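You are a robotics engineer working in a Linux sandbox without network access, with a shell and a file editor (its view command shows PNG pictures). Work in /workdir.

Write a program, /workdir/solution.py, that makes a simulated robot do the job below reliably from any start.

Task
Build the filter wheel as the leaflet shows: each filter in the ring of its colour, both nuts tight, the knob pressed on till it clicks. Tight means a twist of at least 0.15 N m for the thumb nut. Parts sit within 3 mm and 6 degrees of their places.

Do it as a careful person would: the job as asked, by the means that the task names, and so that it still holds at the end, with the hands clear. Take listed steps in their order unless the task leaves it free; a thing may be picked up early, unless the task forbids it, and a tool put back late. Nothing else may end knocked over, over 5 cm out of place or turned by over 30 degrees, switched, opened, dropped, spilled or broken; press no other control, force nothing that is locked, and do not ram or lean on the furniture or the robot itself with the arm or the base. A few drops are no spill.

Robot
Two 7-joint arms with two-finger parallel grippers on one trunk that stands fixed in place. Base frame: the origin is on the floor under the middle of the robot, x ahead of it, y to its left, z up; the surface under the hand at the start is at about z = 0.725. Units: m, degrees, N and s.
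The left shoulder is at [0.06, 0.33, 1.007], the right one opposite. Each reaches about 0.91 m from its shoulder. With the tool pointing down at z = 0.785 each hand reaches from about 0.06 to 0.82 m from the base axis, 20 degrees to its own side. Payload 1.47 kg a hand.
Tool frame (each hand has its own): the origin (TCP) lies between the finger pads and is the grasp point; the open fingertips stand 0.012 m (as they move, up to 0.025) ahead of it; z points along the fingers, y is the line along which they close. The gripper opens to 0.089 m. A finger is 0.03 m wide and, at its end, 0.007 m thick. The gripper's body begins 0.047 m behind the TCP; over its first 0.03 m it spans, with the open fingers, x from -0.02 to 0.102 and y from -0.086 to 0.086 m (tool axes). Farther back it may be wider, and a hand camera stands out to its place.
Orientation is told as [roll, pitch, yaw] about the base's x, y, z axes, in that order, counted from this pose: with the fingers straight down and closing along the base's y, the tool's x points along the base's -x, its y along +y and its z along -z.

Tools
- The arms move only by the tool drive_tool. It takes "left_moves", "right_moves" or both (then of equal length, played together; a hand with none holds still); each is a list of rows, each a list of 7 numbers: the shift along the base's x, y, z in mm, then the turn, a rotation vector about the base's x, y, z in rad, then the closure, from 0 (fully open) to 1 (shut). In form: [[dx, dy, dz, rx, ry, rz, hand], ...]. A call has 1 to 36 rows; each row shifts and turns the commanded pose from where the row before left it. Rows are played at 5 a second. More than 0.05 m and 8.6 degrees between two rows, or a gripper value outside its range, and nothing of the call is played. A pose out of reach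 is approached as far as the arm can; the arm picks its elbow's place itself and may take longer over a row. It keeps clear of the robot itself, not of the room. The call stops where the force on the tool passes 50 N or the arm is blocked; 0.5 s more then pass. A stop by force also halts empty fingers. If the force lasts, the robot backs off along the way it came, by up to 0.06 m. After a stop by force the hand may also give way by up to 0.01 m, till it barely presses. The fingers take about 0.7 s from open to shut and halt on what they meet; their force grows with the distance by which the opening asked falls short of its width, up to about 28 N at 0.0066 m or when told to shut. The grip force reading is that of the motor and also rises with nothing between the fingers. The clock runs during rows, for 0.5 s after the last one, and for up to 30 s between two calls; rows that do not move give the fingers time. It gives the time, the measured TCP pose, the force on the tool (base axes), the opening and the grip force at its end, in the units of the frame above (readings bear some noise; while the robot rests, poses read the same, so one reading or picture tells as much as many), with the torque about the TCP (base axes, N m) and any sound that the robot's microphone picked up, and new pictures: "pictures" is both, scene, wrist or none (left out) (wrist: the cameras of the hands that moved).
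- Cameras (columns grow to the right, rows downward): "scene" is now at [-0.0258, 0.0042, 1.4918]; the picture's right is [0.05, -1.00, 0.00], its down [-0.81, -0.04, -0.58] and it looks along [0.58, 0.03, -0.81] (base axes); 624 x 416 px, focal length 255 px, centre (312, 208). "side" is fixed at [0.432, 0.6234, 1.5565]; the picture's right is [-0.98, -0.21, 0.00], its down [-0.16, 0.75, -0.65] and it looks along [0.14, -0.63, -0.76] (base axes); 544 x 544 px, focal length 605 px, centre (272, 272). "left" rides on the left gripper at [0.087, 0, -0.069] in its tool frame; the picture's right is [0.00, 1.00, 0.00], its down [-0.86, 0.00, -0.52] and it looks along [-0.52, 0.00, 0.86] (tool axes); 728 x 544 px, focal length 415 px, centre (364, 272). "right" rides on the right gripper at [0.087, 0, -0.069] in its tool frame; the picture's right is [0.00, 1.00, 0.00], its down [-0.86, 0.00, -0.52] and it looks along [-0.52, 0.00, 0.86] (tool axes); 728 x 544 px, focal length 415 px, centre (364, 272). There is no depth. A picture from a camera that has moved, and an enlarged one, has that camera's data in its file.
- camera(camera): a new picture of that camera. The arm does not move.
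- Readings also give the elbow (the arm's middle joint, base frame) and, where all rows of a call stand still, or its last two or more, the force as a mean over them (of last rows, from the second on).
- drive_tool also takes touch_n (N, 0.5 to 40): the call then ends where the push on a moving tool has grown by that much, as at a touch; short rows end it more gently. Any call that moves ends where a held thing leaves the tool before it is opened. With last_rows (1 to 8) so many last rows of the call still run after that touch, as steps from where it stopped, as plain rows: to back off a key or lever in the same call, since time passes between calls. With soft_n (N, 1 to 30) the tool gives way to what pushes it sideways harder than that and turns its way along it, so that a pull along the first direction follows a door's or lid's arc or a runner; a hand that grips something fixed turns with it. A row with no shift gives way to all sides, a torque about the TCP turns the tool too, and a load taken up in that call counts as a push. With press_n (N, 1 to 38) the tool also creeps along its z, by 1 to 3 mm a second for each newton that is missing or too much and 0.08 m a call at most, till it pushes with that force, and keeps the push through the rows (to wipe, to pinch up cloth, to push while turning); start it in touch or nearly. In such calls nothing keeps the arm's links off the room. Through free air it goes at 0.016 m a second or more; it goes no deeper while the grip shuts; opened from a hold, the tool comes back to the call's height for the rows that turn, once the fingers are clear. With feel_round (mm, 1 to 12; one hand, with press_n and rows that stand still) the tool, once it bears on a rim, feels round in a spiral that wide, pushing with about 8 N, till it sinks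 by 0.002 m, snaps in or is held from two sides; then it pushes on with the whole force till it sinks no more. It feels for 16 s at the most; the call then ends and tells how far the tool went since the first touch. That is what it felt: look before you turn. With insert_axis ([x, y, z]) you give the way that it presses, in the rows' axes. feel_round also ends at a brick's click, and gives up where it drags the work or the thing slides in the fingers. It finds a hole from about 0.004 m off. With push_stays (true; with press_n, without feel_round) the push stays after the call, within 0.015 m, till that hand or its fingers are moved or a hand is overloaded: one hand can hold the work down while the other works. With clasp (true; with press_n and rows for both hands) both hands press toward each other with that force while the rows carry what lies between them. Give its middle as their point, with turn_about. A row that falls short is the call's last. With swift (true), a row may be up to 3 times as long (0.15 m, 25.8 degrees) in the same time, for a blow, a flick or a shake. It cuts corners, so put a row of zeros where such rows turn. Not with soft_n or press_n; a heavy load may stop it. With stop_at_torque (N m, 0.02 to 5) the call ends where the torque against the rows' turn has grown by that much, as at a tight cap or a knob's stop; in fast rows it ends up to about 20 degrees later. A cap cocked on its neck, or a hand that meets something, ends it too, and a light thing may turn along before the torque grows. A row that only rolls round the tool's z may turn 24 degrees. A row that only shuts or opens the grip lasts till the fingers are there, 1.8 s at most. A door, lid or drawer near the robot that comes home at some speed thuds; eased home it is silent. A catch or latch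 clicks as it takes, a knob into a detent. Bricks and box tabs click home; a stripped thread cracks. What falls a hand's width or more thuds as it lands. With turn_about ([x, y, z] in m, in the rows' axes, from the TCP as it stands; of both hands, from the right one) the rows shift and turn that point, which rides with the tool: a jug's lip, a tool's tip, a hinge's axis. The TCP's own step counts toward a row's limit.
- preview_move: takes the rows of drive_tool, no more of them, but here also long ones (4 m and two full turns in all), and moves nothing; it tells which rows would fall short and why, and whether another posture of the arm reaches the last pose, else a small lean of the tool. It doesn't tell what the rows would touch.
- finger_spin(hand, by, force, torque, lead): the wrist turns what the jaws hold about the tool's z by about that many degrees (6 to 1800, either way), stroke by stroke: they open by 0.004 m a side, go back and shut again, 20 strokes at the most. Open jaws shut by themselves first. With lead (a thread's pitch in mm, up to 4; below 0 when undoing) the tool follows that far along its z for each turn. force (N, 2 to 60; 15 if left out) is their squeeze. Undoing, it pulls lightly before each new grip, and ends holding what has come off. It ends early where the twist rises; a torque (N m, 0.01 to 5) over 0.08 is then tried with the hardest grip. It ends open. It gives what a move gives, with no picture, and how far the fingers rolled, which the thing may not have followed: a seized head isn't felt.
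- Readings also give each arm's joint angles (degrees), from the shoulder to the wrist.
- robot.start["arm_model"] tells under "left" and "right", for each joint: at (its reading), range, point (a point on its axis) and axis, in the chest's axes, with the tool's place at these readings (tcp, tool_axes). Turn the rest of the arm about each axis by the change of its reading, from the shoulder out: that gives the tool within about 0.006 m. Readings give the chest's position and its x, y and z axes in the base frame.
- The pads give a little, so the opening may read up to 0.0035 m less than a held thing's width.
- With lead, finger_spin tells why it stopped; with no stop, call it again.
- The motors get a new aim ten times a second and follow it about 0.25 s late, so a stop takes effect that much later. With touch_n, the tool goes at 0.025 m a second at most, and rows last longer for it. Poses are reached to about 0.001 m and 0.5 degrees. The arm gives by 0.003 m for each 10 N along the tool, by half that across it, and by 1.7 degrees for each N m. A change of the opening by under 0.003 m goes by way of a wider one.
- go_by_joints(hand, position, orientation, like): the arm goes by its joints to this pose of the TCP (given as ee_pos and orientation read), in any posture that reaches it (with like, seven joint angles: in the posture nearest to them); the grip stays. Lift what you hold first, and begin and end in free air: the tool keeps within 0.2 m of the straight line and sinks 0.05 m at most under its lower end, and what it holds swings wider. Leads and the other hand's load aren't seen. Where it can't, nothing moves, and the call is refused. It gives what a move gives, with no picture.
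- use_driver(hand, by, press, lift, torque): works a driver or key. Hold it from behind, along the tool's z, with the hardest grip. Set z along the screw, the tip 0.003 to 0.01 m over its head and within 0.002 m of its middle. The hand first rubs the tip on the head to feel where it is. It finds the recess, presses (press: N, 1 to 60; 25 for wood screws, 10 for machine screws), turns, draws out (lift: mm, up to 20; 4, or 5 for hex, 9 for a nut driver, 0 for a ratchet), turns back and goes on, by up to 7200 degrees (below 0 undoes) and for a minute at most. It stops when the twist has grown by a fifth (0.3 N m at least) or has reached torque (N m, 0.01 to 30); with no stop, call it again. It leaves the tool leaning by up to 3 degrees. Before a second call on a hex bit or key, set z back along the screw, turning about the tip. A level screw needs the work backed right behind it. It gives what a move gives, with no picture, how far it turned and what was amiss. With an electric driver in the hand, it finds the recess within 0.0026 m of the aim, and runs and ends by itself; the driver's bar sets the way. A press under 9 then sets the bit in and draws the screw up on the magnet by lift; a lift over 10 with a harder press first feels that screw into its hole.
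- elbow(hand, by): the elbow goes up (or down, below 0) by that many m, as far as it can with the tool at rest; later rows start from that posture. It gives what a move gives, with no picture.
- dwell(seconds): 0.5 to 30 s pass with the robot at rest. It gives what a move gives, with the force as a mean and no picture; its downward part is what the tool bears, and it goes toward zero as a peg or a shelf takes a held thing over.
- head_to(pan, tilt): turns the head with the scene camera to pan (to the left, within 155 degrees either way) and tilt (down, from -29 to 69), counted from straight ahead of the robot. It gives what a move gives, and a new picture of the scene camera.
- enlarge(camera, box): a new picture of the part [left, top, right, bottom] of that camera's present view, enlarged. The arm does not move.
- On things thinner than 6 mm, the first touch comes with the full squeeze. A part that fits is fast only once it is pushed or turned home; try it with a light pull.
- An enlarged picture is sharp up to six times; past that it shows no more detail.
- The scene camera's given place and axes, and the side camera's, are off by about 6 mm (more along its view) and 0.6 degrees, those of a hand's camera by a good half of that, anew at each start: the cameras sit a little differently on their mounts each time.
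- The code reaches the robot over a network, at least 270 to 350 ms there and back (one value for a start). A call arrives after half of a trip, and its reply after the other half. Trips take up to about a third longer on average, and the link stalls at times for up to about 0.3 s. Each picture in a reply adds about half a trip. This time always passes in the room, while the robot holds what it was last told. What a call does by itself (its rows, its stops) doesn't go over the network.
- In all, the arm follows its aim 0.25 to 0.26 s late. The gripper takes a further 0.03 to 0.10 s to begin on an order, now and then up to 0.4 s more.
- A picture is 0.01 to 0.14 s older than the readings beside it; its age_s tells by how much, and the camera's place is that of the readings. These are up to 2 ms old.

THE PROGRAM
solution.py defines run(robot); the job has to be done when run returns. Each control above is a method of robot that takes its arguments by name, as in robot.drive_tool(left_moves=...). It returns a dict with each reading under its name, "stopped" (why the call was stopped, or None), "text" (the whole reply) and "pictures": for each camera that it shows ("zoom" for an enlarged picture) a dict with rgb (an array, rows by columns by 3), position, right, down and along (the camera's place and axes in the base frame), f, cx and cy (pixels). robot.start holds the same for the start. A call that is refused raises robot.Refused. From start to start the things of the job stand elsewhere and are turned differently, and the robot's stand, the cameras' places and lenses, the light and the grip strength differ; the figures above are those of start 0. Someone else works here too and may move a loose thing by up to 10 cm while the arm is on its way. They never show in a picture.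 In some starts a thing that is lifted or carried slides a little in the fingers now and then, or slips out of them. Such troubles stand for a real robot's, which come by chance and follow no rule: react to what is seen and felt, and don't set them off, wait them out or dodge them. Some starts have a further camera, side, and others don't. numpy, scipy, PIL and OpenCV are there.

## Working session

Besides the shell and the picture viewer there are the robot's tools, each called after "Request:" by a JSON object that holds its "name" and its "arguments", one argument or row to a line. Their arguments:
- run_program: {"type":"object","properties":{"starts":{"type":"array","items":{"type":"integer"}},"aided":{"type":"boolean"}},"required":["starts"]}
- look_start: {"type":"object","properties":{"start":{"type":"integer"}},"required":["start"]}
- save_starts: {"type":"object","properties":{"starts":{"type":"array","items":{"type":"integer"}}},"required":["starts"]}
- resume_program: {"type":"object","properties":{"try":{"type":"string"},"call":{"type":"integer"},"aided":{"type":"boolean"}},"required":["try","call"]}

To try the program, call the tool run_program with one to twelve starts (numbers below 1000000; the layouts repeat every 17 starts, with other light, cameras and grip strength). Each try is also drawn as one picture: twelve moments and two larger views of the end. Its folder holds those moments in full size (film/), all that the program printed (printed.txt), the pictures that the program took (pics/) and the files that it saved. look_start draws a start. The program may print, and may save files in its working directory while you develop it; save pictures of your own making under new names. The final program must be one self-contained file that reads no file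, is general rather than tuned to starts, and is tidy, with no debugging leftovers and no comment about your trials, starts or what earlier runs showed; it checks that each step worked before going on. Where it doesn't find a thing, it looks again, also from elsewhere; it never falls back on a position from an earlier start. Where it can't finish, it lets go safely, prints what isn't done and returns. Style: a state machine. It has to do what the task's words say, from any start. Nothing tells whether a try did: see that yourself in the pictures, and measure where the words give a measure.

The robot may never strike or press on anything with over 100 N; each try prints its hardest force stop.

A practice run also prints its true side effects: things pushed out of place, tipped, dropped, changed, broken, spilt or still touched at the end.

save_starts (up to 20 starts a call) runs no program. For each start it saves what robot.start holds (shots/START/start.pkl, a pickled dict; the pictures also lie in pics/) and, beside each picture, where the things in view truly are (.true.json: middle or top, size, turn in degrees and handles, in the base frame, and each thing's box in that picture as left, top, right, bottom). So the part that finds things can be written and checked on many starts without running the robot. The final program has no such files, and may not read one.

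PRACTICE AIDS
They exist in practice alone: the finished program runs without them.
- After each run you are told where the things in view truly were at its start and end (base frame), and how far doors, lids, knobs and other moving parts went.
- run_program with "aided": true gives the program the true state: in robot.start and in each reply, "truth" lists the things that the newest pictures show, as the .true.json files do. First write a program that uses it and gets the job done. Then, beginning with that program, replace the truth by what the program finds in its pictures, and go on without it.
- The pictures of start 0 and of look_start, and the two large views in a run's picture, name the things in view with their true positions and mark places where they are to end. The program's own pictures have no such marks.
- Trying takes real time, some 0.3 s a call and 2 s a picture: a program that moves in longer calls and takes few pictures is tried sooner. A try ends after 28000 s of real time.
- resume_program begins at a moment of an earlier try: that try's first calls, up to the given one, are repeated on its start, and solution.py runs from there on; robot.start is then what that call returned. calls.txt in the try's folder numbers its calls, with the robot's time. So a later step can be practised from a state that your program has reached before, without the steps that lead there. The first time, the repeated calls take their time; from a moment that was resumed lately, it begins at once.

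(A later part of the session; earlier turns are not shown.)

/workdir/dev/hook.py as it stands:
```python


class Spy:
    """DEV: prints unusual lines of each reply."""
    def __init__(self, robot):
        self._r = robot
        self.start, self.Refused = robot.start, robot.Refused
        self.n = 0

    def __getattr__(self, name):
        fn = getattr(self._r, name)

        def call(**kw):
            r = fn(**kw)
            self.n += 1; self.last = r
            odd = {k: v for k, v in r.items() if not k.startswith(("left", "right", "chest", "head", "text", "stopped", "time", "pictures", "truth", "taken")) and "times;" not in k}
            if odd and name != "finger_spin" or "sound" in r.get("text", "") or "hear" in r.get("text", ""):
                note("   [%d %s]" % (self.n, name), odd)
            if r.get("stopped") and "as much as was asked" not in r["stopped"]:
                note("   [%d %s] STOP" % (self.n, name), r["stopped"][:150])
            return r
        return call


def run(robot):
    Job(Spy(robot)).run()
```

```bash
cd /workdir; ls; ls runs | tail -20; cat build.sh; ls runs/023_start10; tail -30 runs/023_start10/calls.txt; cat w/torq.py
```

```text
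build.sh
dev
pics
runs
shots
solution.py
src
src_v1
src_v2
start0
w
018_start1
018_start2
018_start3
018_start4
018_start5
018_start6
019_start5
020_start5
020_start7
021_start8
021_start9
022_start10
022_start11
022_start12
022_start2
022_start5
022_start6
022_start8
022_start9
023_start10
#!/bin/bash
# ./build.sh [final | extra files...]
cd /workdir
if [ "$1" = final ]; then python3 - <<'P'
import re,glob
s=''.join(l for f in sorted(glob.glob('/workdir/src/[0-4]*.py')) for l in open(f) if not l.rstrip().endswith('# DEV'))
open('/workdir/solution.py','w').write(re.sub(r'\n{4,}','\n\n\n',s))
P
else cat src/[0-4]*.py dev/hook.py "$@" > solution.py; fi
python3 -c "import solution" && wc -l solution.py
calls.txt
film
film.png
log.txt
pics
printed.txt
solution.py
308 846.4 s drive_tool
309 848.3 s dwell
310 848.6 s camera
311 852.5 s drive_tool
312 854.3 s dwell
313 854.6 s camera
314 856.5 s drive_tool
315 858.3 s dwell
316 858.6 s camera
317 860.1 s drive_tool
318 861.9 s drive_tool
319 864.9 s drive_tool
320 866.6 s drive_tool
321 868.8 s drive_tool
322 870.0 s drive_tool
323 871.6 s drive_tool
324 872.7 s drive_tool
325 874.5 s dwell
326 874.8 s camera
327 876.4 s drive_tool
328 878.2 s dwell
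329 878.5 s camera
330 880.2 s drive_tool
331 882.0 s dwell
332 882.3 s camera
333 883.9 s drive_tool
334 885.7 s dwell
335 886.0 s camera
336 887.5 s drive_tool
337 889.3 s drive_tool


def run(robot):
    arm = Arm(robot, "left"); arm.closure = 0.0
    def nuts(r): return [(t["centre"], t.get("turn", t.get("yaw"))) if 0 else t for t in r["truth"] if t["name"] == "thumb nut"]
    T = nuts(robot.camera(camera="scene")); print(T[0])
    for t in T:
        c = np.array(t.get("middle", t.get("centre")))
        p = frame(c - [0, 0, 0.008], bearing("left", frame(c)) + 180) @ grip_on("nut", 0)
        arm.set_fingers(0.036, wait=False); arm.visit(lifted(p, 0.03)); print(arm.descend(p)); arm.set_fingers(0)
        for tq in (0.1, 0.08, 0.06, 0.05):
            s = arm.drive([[0, 0, 0, 0, 0, -np.radians(0.15)]] * 36, stop_at_torque=tq)
            r = robot.dwell(seconds=1)
            print(s[:50], r["left_wrist_torque"], r["left_orientation"], [[v for k, v in n.items() if "turn" in k or "yaw" in k] for n in nuts(robot.camera(camera="left"))])
        arm.set_fingers(0.034); arm.rise(0.03)
```

View /workdir/runs/023_start10/film.png

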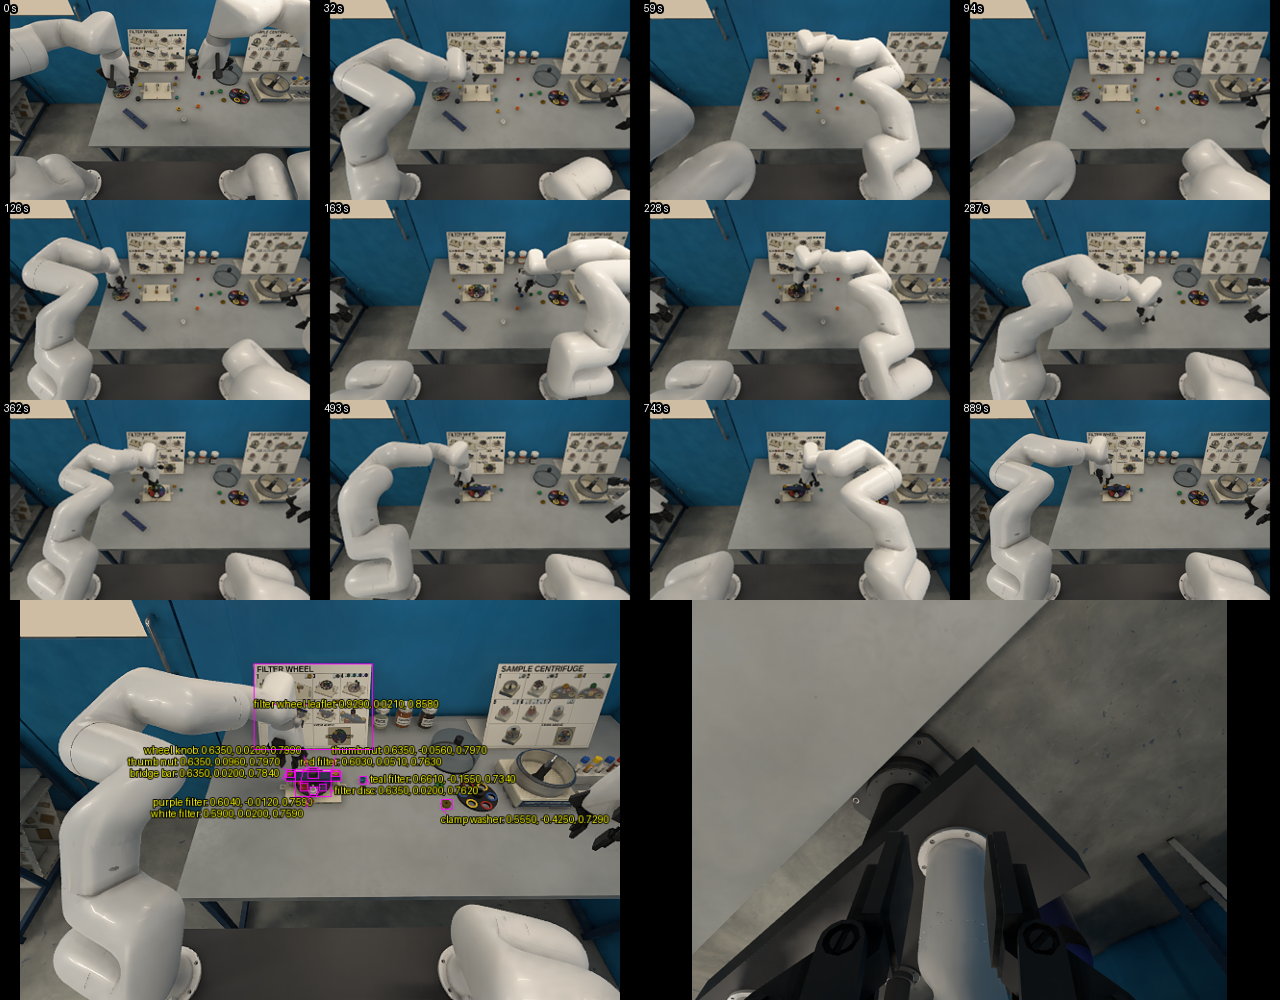

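```bash
cd /workdir; cat runs/023_start10/printed.txt | tail -30; sed -n 280,300p runs/023_start10/calls.txt; sed -n 280,300p runs/022_start10/calls.txt; cat runs/023_start10/log.txt | tail; cat src/00_head.py
```

```text
{'name': 'thumb nut', 'centre': [0.635, -0.056, 0.797], 'size': [0.026, 0.025, 0.016], 'yaw': 131.0, 'tilt': 0, 'foot_top_z': [0.789, 0.805]}
True
 [-0.11, 0.03, -0.01] [-0.2, 0.0, 140.3] [[131.0], [-91.0]]
 [-0.02, -0.04, -0.09] [-0.2, 0.0, 134.8] [[132.0], [-91.0]]
stopped in row 13 (left hand): the torque grew by  [0.04, -0.03, -0.04] [-0.2, -0.1, 133.2] [[132.0], [-91.0]]
stopped in row 5 (left hand): the torque grew by t [0.06, 0.06, -0.06] [-0.2, 0.0, 132.9] [[132.0], [-91.0]]
True
stopped in row 2 (left hand): the torque grew by t [-0.02, -0.02, 0.06] [-0.1, -0.1, 158.5] [[132.0], [-91.0]]
stopped in row 4 (left hand): the torque grew by t [-0.05, 0.02, 0.05] [-0.1, -0.1, 158.5] [[132.0], [-91.0]]
stopped in row 4 (left hand): the torque grew by t [0.01, -0.02, 0.02] [-0.1, -0.1, 158.6] [[132.0], [-91.0]]
stopped in row 4 (left hand): the torque grew by t [-0.04, -0.01, 0.02] [0.0, -0.1, 158.7] [[132.0], [-91.0]]
280 788.3 s drive_tool
281 789.5 s drive_tool
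282 790.9 s drive_tool
283 791.2 s enlarge
284 794.1 s drive_tool
285 794.4 s enlarge
286 796.6 s drive_tool
287 797.9 s drive_tool
288 798.9 s drive_tool
289 799.2 s enlarge
290 801.6 s drive_tool
291 802.6 s drive_tool
292 804.0 s drive_tool
293 805.0 s drive_tool
294 806.0 s drive_tool
295 806.3 s camera
296 811.7 s drive_tool
297 812.0 s camera
298 812.5 s camera
299 813.7 s drive_tool
300 815.6 s go_by_joints
280 806.8 s drive_tool
281 808.0 s drive_tool
282 809.6 s drive_tool
283 809.9 s enlarge
284 813.6 s drive_tool
285 813.9 s enlarge
286 815.9 s drive_tool
287 817.2 s drive_tool
288 818.2 s drive_tool
289 818.5 s enlarge
290 820.5 s drive_tool
291 821.5 s drive_tool
292 823.4 s drive_tool
293 824.5 s drive_tool
294 826.3 s drive_tool
295 826.6 s camera
296 832.1 s drive_tool
  unfold left [-1.7, -50.9, -25.4, 138.0, -19.3, 90.2, 16.2]
"""Builds the filter wheel in the leaflet's order: bush, disc, filters, bar, thumb nuts, knob.

The head camera surveys the bench. The hand cameras are calibrated against the fixed base plate,
and then locate each part before it is gripped, in the fingers before it is fitted, and in its
seat afterwards. Lengths are in metres and angles in degrees; a pose is a 4 x 4 matrix.
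"""
import copy
import enum
import functools
import itertools
from dataclasses import dataclass

import cv2
import numpy as np
from scipy import ndimage
from scipy.optimize import least_squares
from scipy.spatial.transform import Rotation

MM = 0.001
UP = np.array([0.0, 0.0, 1.0])


class Trouble(Exception):
    """A step did not go as planned."""


# ------------------------------------------------------------------------------------ the kit
# Heights on the base count from the top of its plate, in the base's own frame, whose x axis
# runs from the red mark to the sensor.

BENCH_Z = 0.725
BENCH_AREA = (0.22, 0.92, -0.56, 0.60)
PLATE_SIZE = (150 * MM, 190 * MM, 12 * MM)
POST_Y = 76 * MM
SHAFT_TOP, POST_TOP, STUD_TOP = 66 * MM, 42 * MM, 64 * MM
BAR_SIZE = (184 * MM, 32 * MM, 10 * MM)
DISC_THICKNESS = 8 * MM
RING_CIRCLE, RING_INNER, RING_OUTER = 45 * MM, 11.1 * MM, 14.8 * MM
RING_ORDER = ("white", "red", "orange", "yellow", "green", "teal", "blue", "purple")
HUES = {"red": 1, "orange": 22, "yellow": 44, "green": 122, "teal": 181, "blue": 222, "purple": 269}


@dataclass(frozen=True)
class Shape:
    """A round part, in mm: stacked cylinders (radius, bottom, top) and rims (radius, height)."""
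    solids: tuple
    rims: tuple

    @property
    def radius(self):
        return max(solid[0] for solid in self.solids) * MM

    @property
    def height(self):
        return max(rim[1] for rim in self.rims) * MM


SHAPES = {
    "filter": Shape(((10, 0, 7), (12, 7, 17)),
                    ((11, 18), (8.6, 18), (8, 17.4), (11.9, 7), (10, 0), (8.8, 0))),
    "nut": Shape(((8, 0, 4.5), (12.8, 4.5, 15)),
                 ((12, 16), (4.05, 16), (3.4, 15.35), (12.7, 4.5), (8, 0), (3.6, 0))),
    "bush": Shape(((12.5, 0, 12),), ((12.5, 12), (6.5, 12), (12.5, 0), (6.5, 0))),
    "knob": Shape(((15.9, 0, 19),), ((15, 20), (7.2, 20), (6.15, 20), (15.8, 1), (6.5, 0))),
    "washer": Shape(((15.5, 0, 9),), ((15.5, 9), (4.3, 9), (15.5, 0))),
    "wide nut": Shape(((15.8, 4, 15),), ((15, 16), (4.3, 16), (15.8, 4))),
    "disc": Shape(((61, 0, 8), (14, 8, 26)), ((14, 26), (14, 8), (61, 8), (61, 0))),
}
LARGE = ("disc", "bar")


# ----------------------------------------------------------------------------------- geometry

def wrap(angle):
    return (angle + 180) % 360 - 180


def heading(vector):
    return np.degrees(np.arctan2(vector[1], vector[0]))


def frame(position=(0, 0, 0), yaw=0.0, pitch=0.0, roll=0.0):
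    pose = np.eye(4)
    pose[:3, :3] = Rotation.from_euler("xyz", [roll, pitch, yaw], degrees=True).as_matrix()
    pose[:3, 3] = position
    return pose


def nudge(change):
    """The pose of a small change: a shift, then a rotation vector in radians."""
    pose = np.eye(4)
    pose[:3, :3] = Rotation.from_rotvec(change[3:]).as_matrix()
    pose[:3, 3] = change[:3]
    return pose


def inverse(pose):
    return np.linalg.inv(pose)


def carry(pose, points):
    return np.asarray(points) @ pose[:3, :3].T + pose[:3, 3]


def turned(pose, angle, pivot=None):
    """The pose, turned about the upright through its own origin or through a pivot's."""
    centre = (pose if pivot is None else pivot)[:3, 3]
    return frame(centre, angle) @ frame(-centre) @ pose


def lifted(pose, height):
    return frame(height * UP) @ pose


def at_height(pose, z):
    return lifted(pose, z - pose[2, 3])


def yaw_of(pose):
    return heading(pose[:3, 0])


def lean_of(pose):
    return np.degrees(np.arccos(np.clip(pose[2, 2], -1, 1)))


def gap(first, second):
    """The level distance between two poses."""
    return float(np.linalg.norm(first[:2, 3] - second[:2, 3]))


def levelled(pose):
    return frame(pose[:3, 3], yaw_of(pose))


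def height_of(kind):
    return BAR_SIZE[2] if kind == "bar" else SHAPES[kind].height


def radius_of(kind):
    return BAR_SIZE[0] / 2 if kind == "bar" else SHAPES[kind].radius


def core_of(kind):
    """The middle of a part's widest section, in its own frame."""
    return UP * (BAR_SIZE[2] if kind == "bar" else sum(max(SHAPES[kind].solids)[1:]) * MM) / 2


def upended(kind, pose):
    return pose @ frame(height_of(kind) * UP, roll=180)


def hull_of(kind):
    """Points on the outside of a part, in its own frame."""
    if kind == "bar":
        return np.vstack([rectangle(BAR_SIZE[0] / 2, BAR_SIZE[1] / 2, z, 10 * MM) for z in (0, BAR_SIZE[2])])[:, :3]
    return np.vstack([circle((0, 0, z * MM), radius * MM, 12 + int(radius) // 4 * 4)
                      for radius, z in SHAPES[kind].rims])[:, :3]


def ring_centre(colour):
    """The middle of a ring in the disc's frame, whose x axis points away from the white ring."""
    angle = np.pi - RING_ORDER.index(colour) * np.pi / 4
    return np.array([RING_CIRCLE * np.cos(angle), RING_CIRCLE * np.sin(angle), DISC_THICKNESS])


# An outline is an array of edge samples: point (3), tangent (3) and the number of its curve.

def circle(centre, radius, count=40):
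    angle = 2 * np.pi * (np.arange(count) + 0.5) / count
    out = np.c_[np.cos(angle), np.sin(angle), np.zeros(count)]
    return np.c_[np.asarray(centre) + radius * out, np.cross(UP, out)]


def segment(start, end, count):
    start, end = np.asarray(start, float), np.asarray(end, float)
    along = (np.arange(count)[:, None] + 0.5) / count
    tangent = (end - start) / np.linalg.norm(end - start)
    return np.c_[start + along * (end - start), np.tile(tangent, (count, 1))]


def rectangle(half_x, half_y, z, spacing=4 * MM):
    corners = np.array([[half_x, half_y, z], [-half_x, half_y, z],
                        [-half_x, -half_y, z], [half_x, -half_y, z]])
    return np.vstack([segment(a, b, int(np.linalg.norm(b - a) / spacing))
                      for a, b in zip(corners, np.roll(corners, -1, axis=0))])


def outline_of(curves):
    return np.vstack([np.c_[curve, np.full(len(curve), k)] for k, curve in enumerate(curves)])


def hidden(points, eye, cylinders):
    """Which points lie behind upright cylinders (x, y, radius, bottom, top), seen from the eye."""
    ray = eye - points
    flat = np.maximum((ray[:, :2] ** 2).sum(1), 1e-12)
    rise = np.where(abs(ray[:, 2]) < 1e-9, 1e-9, ray[:, 2])
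    covered = np.zeros(len(points), bool)
    for x, y, radius, bottom, top in cylinders:
        offset = points[:, :2] - [x, y]
        middle = -(offset * ray[:, :2]).sum(1) / flat
        spread = middle ** 2 - ((offset ** 2).sum(1) - radius ** 2) / flat
        half = np.sqrt(np.maximum(spread, 0))
        ends = np.sort([(bottom - points[:, 2]) / rise, (top - points[:, 2]) / rise], axis=0)
        enter = np.maximum(np.maximum(middle - half, ends[0]), 0)
        covered |= (spread > 0) & (enter < np.minimum(np.minimum(middle + half, ends[1]), 1))
    return covered


def round_outline(shape, eye, count=40):
    """The edges of a round part that show from the eye, all in the part's frame."""
    curves = [circle((0, 0, z * MM), radius * MM, count) for radius, z in shape.rims]
    radius, bottom, top = np.array(max(shape.solids)) * MM
    reach = np.hypot(*eye[:2])
    if reach > 2 * radius:
        angles = np.arctan2(eye[1], eye[0]) + np.array([1, -1]) * np.arccos(radius / reach)
        feet = radius * np.c_[np.cos(angles), np.sin(angles)]
        curves.append(np.vstack([segment([*xy, bottom], [*xy, top], count // 8) for xy in feet]))
    outline = outline_of(curves)
    solids = [(0, 0, (r - 0.1) * MM, (z0 + 0.1) * MM, (z1 - 0.1) * MM) for r, z0, z1 in shape.solids]
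    return outline[~hidden(outline[:, :3], eye, solids)]


def base_outline():
    mark = np.array([[-73.4, 5.85, 0.1], [-62.6, 0, 0.1], [-73.4, -5.85, 0.1]]) * MM
    return outline_of([rectangle(74.4 * MM, 94.4 * MM, -0.6 * MM),
                       np.vstack([segment(mark[0], mark[1], 8), segment(mark[1], mark[2], 8)]),
                       circle((45 * MM, 0, 8 * MM), 6 * MM, 24)])


def disc_outline():
    return outline_of([circle(ring_centre(colour) + 0.4 * MM * UP, RING_OUTER, 32)
                       for colour in RING_ORDER])


def bar_outline():
    top = BAR_SIZE[2]
    return outline_of([rectangle(BAR_SIZE[0] / 2, BAR_SIZE[1] / 2, top, 3 * MM),
                       circle((0, 0, top), 6.75 * MM, 32),
                       circle((POST_Y, 0, top), 3.45 * MM, 20),
                       circle((-POST_Y, 0, top), 3.45 * MM, 20)])


BASE_OUTLINE, DISC_OUTLINE, BAR_OUTLINE = base_outline(), disc_outline(), bar_outline()


def outline_for(kind, pose, view, count=40):
    if kind in ("base", "disc", "bar"):
        return {"base": BASE_OUTLINE, "disc": DISC_OUTLINE, "bar": BAR_OUTLINE}[kind]
    return round_outline(SHAPES[kind], carry(inverse(pose), view.eye), count)
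```

```bash
cd /workdir; grep -n -i -E "teal|red |moved|slip|Trouble|RECOVER" runs/022_start10/log.txt | head -40; cat src/40_job.py
```

```text
43:== teal filter right 1.18 tilt 0.0  212.7
76:== red filter right 1.41 tilt 3.0  310.5
# ------------------------------------------------------------------------------------ the job

State = enum.Enum("State", "CALIBRATE SURVEY SEARCH PLAN APPROACH GRIP STAGE INSERT TIGHTEN PRESS "
                           "RELEASE VERIFY SQUARE RECOVER LEAVE DONE")

# Wrist roll, tilt, and offset from the base in mm.
CALIBRATION_VIEWS = ((-125, 0, -60, 50), (-90, 0, 20, -50), (-10, 25, -40, -50),
                     (10, 25, 0, 50), (90, 0, 20, 50), (125, 0, -60, -50))
SWEEP = [(x, y) for x in (0.34, 0.52, 0.70) for y in (-0.45, -0.27, -0.09, 0.09, 0.27, 0.45)]
NUT_TORQUE, NUT_PITCH = 0.25, 1.0
DISC_YAW_ALLOWED = {"filter": 8.0, "bar": 1.2, "end": 2.2}
SLIDE_ALLOWED = 1.4 * MM
MOST_TROUBLES, MOST_PLANS = 8, 20


def note(*a): print(*[np.round(np.asarray(x, float), 2).tolist() if isinstance(x, (float, np.floating, np.ndarray)) else x for x in a], file=open("log.txt", "a"))  # DEV


class Job:
    def __init__(self, robot):
        self.robot = robot
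        self.arms = {hand: Arm(robot, hand) for hand in SHOULDERS}
        self.base = self.head_mount = self.chart = self.surroundings = None
        self.loose = []
        self.done = 0
        self.disc_yaw = 0.0
        self.arm = None
        self.begin_step()

    def begin_step(self):
        self.part = self.route = None
        self.hold = None  # the part's pose in the hand, while it is held
        self.floor = None  # the hand's height when the part is home
        self.lost = None  # where the part was last known to be, while it has to be searched for
        self.surveyed = self.fitted = False
        self.troubles = self.plans = self.squarings = 0

    def run(self):
        state = State.CALIBRATE
        while state is not State.DONE:
            try:
                state = getattr(self, state.name.lower())()
            except (Trouble, self.robot.Refused) as trouble:
                print(f"{state.name.lower()}: {trouble}")
                note(f"TROUBLE {state.name.lower()}: {trouble}")  # DEV
                self.troubles += 1
                if state is State.LEAVE:
                    break
                state = State.RECOVER if self.troubles <= MOST_TROUBLES else State.LEAVE
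        left = ", ".join(step.name for step in STEPS[self.done:])
        print(f"Not done: {left}." if left else "The filter wheel is built.")

    # What is known of the bench

    @property
    def step(self):
        return STEPS[self.done]

    @property
    def bench(self):
        return self.base[2, 3] - PLATE_SIZE[2]

    def has_fitted(self, kind):
        return any(step.kind == kind for step in STEPS[:self.done])

    def seat_of(self, step, base):
        rides = step.kind == "filter"
        return base @ frame(yaw=self.disc_yaw * rides) @ step.seat

    def built(self):
        return blocks_of("base", self.base) + [
            block for step in STEPS[:self.done] for block in blocks_of(step.kind, self.seat_of(step, self.base))]

    def obstacles(self):
        return self.built() + [block for other in self.loose if other is not self.part
                               for block in blocks_of(other.kind, other.pose)]

    def is_wanted(self, sighting):
        return (sighting.kind, sighting.colour) == (self.step.kind, self.step.colour)

    def forget_part(self):
        self.loose = [other for other in self.loose if other is not self.part]
        self.part = None

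    def as_seen(self, pose):
        """A pose as the camera of the working hand has it."""
        return self.arm.base @ inverse(self.base) @ pose

    def take_arm(self, hand):
        for other in self.arms.values():
            if other.hand != hand:
                other.park()
        self.arm = self.arms.get(hand)

    # Looking

    def calibrate(self):
        self.take_arm(None)
        overview = head_view(self.robot)
        rough, sized = find_base(Chart(overview, BENCH_Z))
        for hand, arm in self.arms.items():
            self.take_arm(hand)
            arm.set_fingers(WIDEST, wait=False)
            views = []
            for rolled, tilt, *offset in CALIBRATION_VIEWS:
                place = rough[:3, 3] + np.array([*offset, 134]) * MM
                arm.visit(arm.within_reach(frame(place, bearing(hand, rough) + 180 + rolled, tilt), 15 * MM))
                views.append(arm.look())
            arm.mount, arm.base, share = calibrate_hand(views, rough)
            note(hand, arm.mount[:3] / MM, np.degrees(arm.mount[3:]), arm.base[:3, 3] / MM, yaw_of(arm.base), share)  # DEV
            if share < 0.45:
                raise Trouble(f"the {hand} camera does not make out the base")
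        left, right = (arm.base for arm in self.arms.values())
        self.base = frame((left + right)[:3, 3] / 2, yaw_of(left + right))
        self.head_mount = calibrate_head(overview, sized, self.base)
        note('head', self.head_mount[:3] / MM, np.degrees(self.head_mount[3:]))  # DEV
        return State.SURVEY

    def survey(self):
        self.take_arm(None)
        view = head_view(self.robot)
        view.remount(self.head_mount)
        self.chart = chart = Chart(view, self.bench)
        if self.has_fitted("disc"):
            disc = read_disc(chart, self.base @ DISC_SEAT, 1 * MM)
            yaw = wrap(yaw_of(disc.pose) - yaw_of(self.base))
            note("  head disc", yaw, self.disc_yaw, disc.match)  # DEV
            if disc.match > 0.45 and abs(wrap(yaw - self.disc_yaw)) > 6:
                self.disc_yaw = yaw
        wanted = [(step.kind, step.colour) for step in STEPS[self.done:]]
        found = ([] if self.has_fitted("disc") else find_disc(chart)) + find_bar(chart)
        large = [block for sighting in found for block in blocks_of(sighting.kind, sighting.pose)]
        self.loose, self.part = [], None
        for sighting in found + find_round_parts(chart, self.built() + large):
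            if (sighting.kind, sighting.colour) in wanted:
                wanted.remove((sighting.kind, sighting.colour))
                self.loose.append(sighting)
        note("survey: missing", wanted, "least", min(s.match for s in self.loose) if self.loose else 0)  # DEV
        self.surroundings = Surroundings(chart, self.obstacles())
        self.surveyed = True
        return State.PLAN

    def inspect(self, place):
        """The wanted part, if it lies anyhow near this place."""
        blocks = self.obstacles()
        cost, hand, poses = min((viewpoints(hand, place, blocks, self.surroundings) for hand in self.arms),
                                key=lambda option: option[0])
        if cost >= FORBIDDEN:
            return None
        self.take_arm(hand)
        arm, charts = self.arm, []
        arm.set_fingers(WIDEST, wait=False)
        for pose in poses:
            arm.visit(pose)
            view = arm.look()
            view.pose = self.base @ inverse(arm.base) @ view.pose
            charts.append(Chart(view, self.bench, (place[0] - 0.22, place[0] + 0.22, place[1] - 0.22, place[1] + 0.22)))
        self.dump(charts, place, blocks)  # DEV
        return find_stray(charts, self.step.kind, self.step.colour, place, blocks)

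    def dump(self, *a): pass  # DEV

    def search(self):
        """Looks where the part was lost, where the head sees its colour, and then all over the bench."""
        step, seat = self.step, self.seat_of(self.step, self.base)
        last = (seat if self.lost is None else self.lost)[:2, 3]
        self.loose = [other for other in self.loose if not self.is_wanted(other)]
        spots = self.chart.spots(self.chart.patches(step.colour), *((30, 75) if step.kind == "disc" else (5, 21)))
        spots = [spot[:2] for spot in spots if all(gap(frame(spot), other.pose) > 20 * MM for other in self.loose)]
        places = [last] if self.lost is not None else []
        for group in (spots, SWEEP):
            places += sorted(group, key=lambda place: np.linalg.norm(place - last))
        visited = []
        for place in places:
            if any(np.linalg.norm(np.subtract(place, other)) < 60 * MM for other in visited):
                continue
            visited.append(place)
            found = self.inspect(place)
            if found and np.linalg.norm(found.pose[:2, 3] - place) > 70 * MM:
                found = self.inspect(found.pose[:2, 3]) or found
            if found:
                return self.take_up(found, seat)
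        self.troubles += MOST_TROUBLES // 2
        raise Trouble(f"the {step.name} is nowhere to be seen")

    def take_up(self, found, seat):
        note("  found", found.pose[:3, 3] / MM, "lean", lean_of(found.pose), found.match)  # DEV
        self.lost = self.part = None
        offset = (found.pose - seat)[:3, 3]
        home = lean_of(found.pose) < 9 and np.linalg.norm(offset[:2]) < 2.8 * MM and abs(offset[2]) < 2 * MM
        if home and (self.fitted or found.kind not in ("nut", "knob")):
            return self.finish_step(found.pose)
        self.loose.append(found)
        self.surroundings = Surroundings(self.chart, self.obstacles())
        return State.PLAN

    # Fetching

    def plan(self):
        coming = self.step.kind if self.done < len(STEPS) else "end"
        if abs(self.disc_yaw) > DISC_YAW_ALLOWED.get(coming, 180) and self.squarings < 3:
            return State.SQUARE
        if coming == "end":
            return State.LEAVE
        step, options = self.step, []
        if self.lost is not None or not any(map(self.is_wanted, self.loose)):
            return State.SEARCH if self.surveyed else State.SURVEY
        self.plans += 1
        if self.plans > MOST_PLANS:
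            return State.LEAVE
        for self.part in filter(self.is_wanted, self.loose):
            options.append((make_plan(step.kind, self.part.pose, self.seat_of(step, self.base),
                                      self.obstacles(), self.surroundings), self.part))
        self.route, self.part = min(options, key=lambda option: option[0].cost)
        self.fitted = False
        note("==", step.name, self.route.hand, self.route.cost, "tilt", lean_of(self.part.pose @ self.route.grip), self.route.spot is not None and ("staged at", np.round(self.route.spot[:3, 3], 3).tolist(), "lean", round(lean_of(self.route.spot)), "hand", round(lean_of(self.route.spot @ self.route.grip))) or "", max(a.reply["time"] for a in self.arms.values()))  # DEV
        return State.APPROACH

    def approach(self):
        self.take_arm(self.route.hand)
        arm, part, handling = self.arm, self.part, HANDLING[self.step.kind]
        arm.set_fingers(handling.width + PICK_GAP, wait=False)
        arm.visit(lifted(part.pose @ self.route.grip, 42 * MM - handling.tip))
        if not part.close_up:
            seen = recognise(arm.look(), arm.base[2, 3] - PLATE_SIZE[2], part)
            if seen is None or seen.kind != part.kind:
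                self.lost = part.pose
                raise Trouble(f"the {self.step.name} is not where it was")
            note(" seen", (seen.pose - part.pose)[:2, 3] / MM, seen.match)  # DEV
            part.pose = at_height(seen.pose, self.bench)
        return State.GRIP

    def grip(self):
        arm, part, handling = self.arm, self.part, HANDLING[self.step.kind]
        target = part.pose @ self.route.grip
        self.lost = part.pose
        if not arm.descend(target):
            raise Trouble(f"the fingers met something at the {self.step.name}")
        arm.set_fingers(0)
        if abs(arm.width - handling.width) > (3 if self.route.spot is None else 5) * MM:
            raise Trouble(f"the fingers did not get the {self.step.name}")
        if lean_of(part.pose) >= UPRIGHT:
            self.hold = inverse(arm.pose) @ part.pose
            self.hold[1, 3] = inverse(self.route.grip)[1, 3]
            note(" grip", arm.width / MM, (self.hold - inverse(self.route.grip))[:3, 3] / MM)  # DEV
        else:
            view = self.look_at_held(part.pose)
            pose, match = pinpoint(view, part.kind, lifted(part.pose, (arm.base - self.base)[2, 3]),
                                   turns=(-2, -1, 0, 1, 2) if part.kind in LARGE else (0,))
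            note(" grip", arm.width / MM, (inverse(arm.seen_pose(view)) @ pose - inverse(self.route.grip))[:3, 3] / MM, match)  # DEV
            if match < 0.25:
                raise Trouble(f"the {self.step.name} does not show between the fingers")
            self.hold = inverse(arm.seen_pose(view)) @ pose
        self.lost = None
        offset = (part.pose - self.seat_of(self.step, self.base))[:3, 3]
        if part.kind == "nut" and np.linalg.norm(offset[:2]) < 2.5 * MM and offset[2] < handling.mouth - 3 * MM:
            self.floor = arm.pose[2, 3] - offset[2]
            return State.TIGHTEN
        return State.INSERT if self.route.spot is None else State.STAGE

    def look_at_held(self, pose):
        if self.step.kind in LARGE:
            return self.arm.look()
        return self.arm.look(pose[:3, 3] + 5 * MM * UP, 36 * MM)

    def holding(self):
        return self.hold is not None and self.arm.closure == 1 and self.arm.width > 8 * MM

    def carry_to(self, target):
        load = np.vstack([gripper_points(HANDLING[self.step.kind].width), carry(self.hold, hull_of(self.step.kind))])
        blocks = self.obstacles()
        self.arm.travel(target, lambda pose: carrying_height(pose, load, blocks, self.surroundings))
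        if not self.holding():
            raise Trouble(f"the {self.step.name} slipped out of the fingers")

    def stage(self):
        """Sets the part down on the bench, to be taken again with a better grip."""
        arm, part = self.arm, self.part
        target = self.route.spot @ inverse(self.hold)
        self.carry_to(lifted(target, 14 * MM))
        standing = lean_of(part.pose) < UPRIGHT
        short = arm.lower(target[2, 3] - 5 * MM * standing)
        note(" staged", short / MM, (arm.pose - target)[:3, 3] / MM, arm.read("joint angles"))  # DEV
        part.pose, part.close_up = at_height(levelled(arm.pose @ self.hold), self.bench), False
        self.let_go(PICK_GAP)
        if not standing:
            self.lost = part.pose
        return State.PLAN

    def let_go(self, opening):
        self.arm.unload()
        self.arm.set_fingers(HANDLING[self.step.kind].width + opening)
        self.hold = None
        self.arm.rise(32 * MM)

    # Fitting

    def find_seat(self, view):
        """The seat as this hand sees it. A filter's seat goes with the disc, which can turn."""
        seat = self.step.seat @ frame(yaw=self.route.turn)
        if self.step.kind != "filter":
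            return self.arm.base @ seat
        return self.track_disc(view) @ inverse(DISC_SEAT) @ seat

    def track_disc(self, view):
        expected = self.arm.base @ frame(yaw=self.disc_yaw) @ DISC_SEAT
        pose, match = locate(view, "disc", expected, 0.5 * MM, np.arange(-12, 12.1, 0.5))
        pose, share = settle(view, "disc", pose, (0.8 * MM, 0.4 * MM), slack=(0.5 * MM, 0.5 * MM, 0.1))
        self.disc_yaw = wrap(yaw_of(pose) - yaw_of(self.arm.base))
        note("  disc", (pose - expected)[:2, 3] / MM, self.disc_yaw, match, share)  # DEV
        return pose

    def insert(self):
        arm, step, handling = self.arm, self.step, HANDLING[self.step.kind]
        seat = self.seat_of(step, arm.base) @ frame(yaw=self.route.turn)
        hover = lifted(seat, handling.mouth + 7 * MM)
        self.carry_to(hover @ inverse(self.hold))
        arm.heard = ""
        for attempt in range(4):
            view = self.look_at_held(arm.pose @ self.hold)
            expected = arm.seen_pose(view) @ self.hold
            held, match = pinpoint(view, step.kind, expected, turns=np.arange(-4, 4.1) if step.kind in LARGE else (0,))
            note(" insert", attempt, "slid", (inverse(expected) @ held)[:3, 3] / MM, match)  # DEV
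            if match < 0.25 or gap(held, expected) > SLIDE_ALLOWED:
                raise Trouble(f"the {step.name} has slid in the fingers")
            seat = self.find_seat(view)
            self.floor = arm.pose[2, 3] - (held - seat)[2, 3]
            aligned = at_height(seat, held[2, 3]) @ inverse(held) @ arm.pose
            short = arm.lower(self.floor - 1 * MM, aligned) - 1 * MM
            note("   off", (held - seat)[:3, 3] / MM, "short", short / MM, arm.force)  # DEV
            if step.kind in ("nut", "knob") and short < handling.mouth - 3 * MM:
                return State.TIGHTEN if step.kind == "nut" else State.PRESS
            if short < 2.5 * MM:
                return State.RELEASE
            arm.rise(max(handling.mouth + 3 * MM - short, 3 * MM))
        raise Trouble(f"the {step.name} does not go into its seat")

    def tighten(self):
        arm = self.arm
        self.hold, self.lost = None, self.seat_of(self.step, self.base)
        for _ in range(6):
            stopped = arm.take_in(self.robot.finger_spin(hand=arm.hand, by=1800, lead=NUT_PITCH, torque=NUT_TORQUE))
            note(" spin", (arm.pose[2, 3] - self.floor) / MM, arm.reply.get("fingers rolled"), stopped[:40])  # DEV
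            if "rose to the torque" in stopped:
                return State.RELEASE
            if stopped or arm.pose[2, 3] < self.floor - 4 * MM:
                break
        raise Trouble(f"the {self.step.name} does not get tight")

    def press(self):
        arm = self.arm
        for push in (12, 20, 30):
            note(" press", push, (arm.pose[2, 3] - self.floor) / MM, arm.force, arm.heard)  # DEV
            if "snap" not in arm.heard:
                arm.lower(self.floor - 6 * MM, push=push)
        if "snap" not in arm.heard:
            raise Trouble("the knob does not click")
        return State.RELEASE

    def release(self):
        self.fitted, self.lost = True, self.seat_of(self.step, self.base)
        self.let_go(SEAT_GAP)
        return State.VERIFY

    def verify(self):
        step, view = self.step, self.arm.look()
        seat = self.find_seat(view)
        pose, match = pinpoint(view, step.kind, seat, turns=np.arange(-8, 8.1) if step.kind == "disc" else (0,))
        note(" verify", (pose - seat)[:2, 3] / MM, wrap(yaw_of(pose) - yaw_of(seat)), match)  # DEV
        if match < 0.35 or gap(pose, seat) > 1.6 * MM:
            raise Trouble(f"the {step.name} does not seem to sit in its place")
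        if step is STEPS[-1]:
            self.track_disc(view)
        return self.finish_step(pose)

    def finish_step(self, pose):
        if self.step.kind == "disc":
            self.disc_yaw = wrap(yaw_of(pose) - yaw_of(self.base))
        self.forget_part()
        self.done += 1
        self.begin_step()
        return State.PLAN

    def square(self):
        """Turns the disc till the white ring faces the mark: by its hub, or by a filter once the
        bar covers the hub."""
        self.squarings += 1
        self.part = None
        kind, tip, opening, most = ("filter", None, SEAT_GAP, 20) if self.has_fitted("bar") else ("disc", 16 * MM, 8 * MM, 90)
        width, swing = HANDLING[kind].width + opening, np.clip(self.disc_yaw, -most, most)
        poses = np.concatenate([self.seat_of(step, self.base) @ SPINS @ grip_on(kind, 0, tip)
                                for step in STEPS if step.kind == kind])
        swung = turned(poses, -swing, self.base)
        costs = {hand: pose_costs(hand, poses, width, self.obstacles(), self.surroundings)
                 + pose_costs(hand, swung, width, blocks_of("base", self.base), self.surroundings)
                 for hand in self.arms}
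        hand = min(costs, key=lambda hand: costs[hand].min())
        note("SQUARE", kind, hand, self.disc_yaw, costs[hand].min())  # DEV
        if costs[hand].min() >= FORBIDDEN:
            raise Trouble("no hand can turn the disc")
        self.take_arm(hand)
        arm = self.arm
        target = self.as_seen(poses[costs[hand].argmin()])
        arm.set_fingers(width, wait=False)
        arm.visit(lifted(target, 30 * MM))
        if not arm.descend(target):
            raise Trouble("the fingers met something at the disc")
        arm.set_fingers(0)
        for _ in range(4):
            arm.move(turned(arm.pose, -swing, arm.base))
            self.disc_yaw -= swing
            self.track_disc(arm.look())
            swing = self.disc_yaw
            if not 0.5 < abs(swing) < 10:
                break
        arm.set_fingers(width)
        arm.rise(30 * MM)
        self.track_disc(arm.look())
        return State.PLAN

    # Getting out of trouble

    def recover(self):
        arm = self.arm
        if arm: note("RECOVER at", arm.pose[:3, 3], arm.width / MM, arm.force, arm.reply["time"])  # DEV
        if arm:
            arm.unload()
        if self.holding():
            arm.rise(15 * MM)
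            kind, blocks = self.step.kind, self.obstacles()
            rest = frame()
            if self.route.spot is not None:
                rest = inverse(frame([*self.route.spot[:2, 3], self.bench])) @ self.route.spot
            poses = free_spot(kind, arm.pose, blocks, self.surroundings) @ SPINS @ rest
            costs = pose_costs(arm.hand, poses @ self.route.grip, HANDLING[kind].width + PICK_GAP, blocks, self.surroundings)
            self.route.spot = poses[costs.argmin()]
            return State.STAGE
        if self.hold is not None:
            self.hold, self.lost = None, arm.pose
        if arm:
            arm.set_fingers(arm.width + SEAT_GAP)
        return State.SURVEY if self.base is not None else State.CALIBRATE

    def leave(self):
        if self.holding():
            self.arm.lower(self.bench)
            self.let_go(SEAT_GAP)
        self.take_arm(None)
        return State.DONE


def run(robot):
    Job(robot).run()
```

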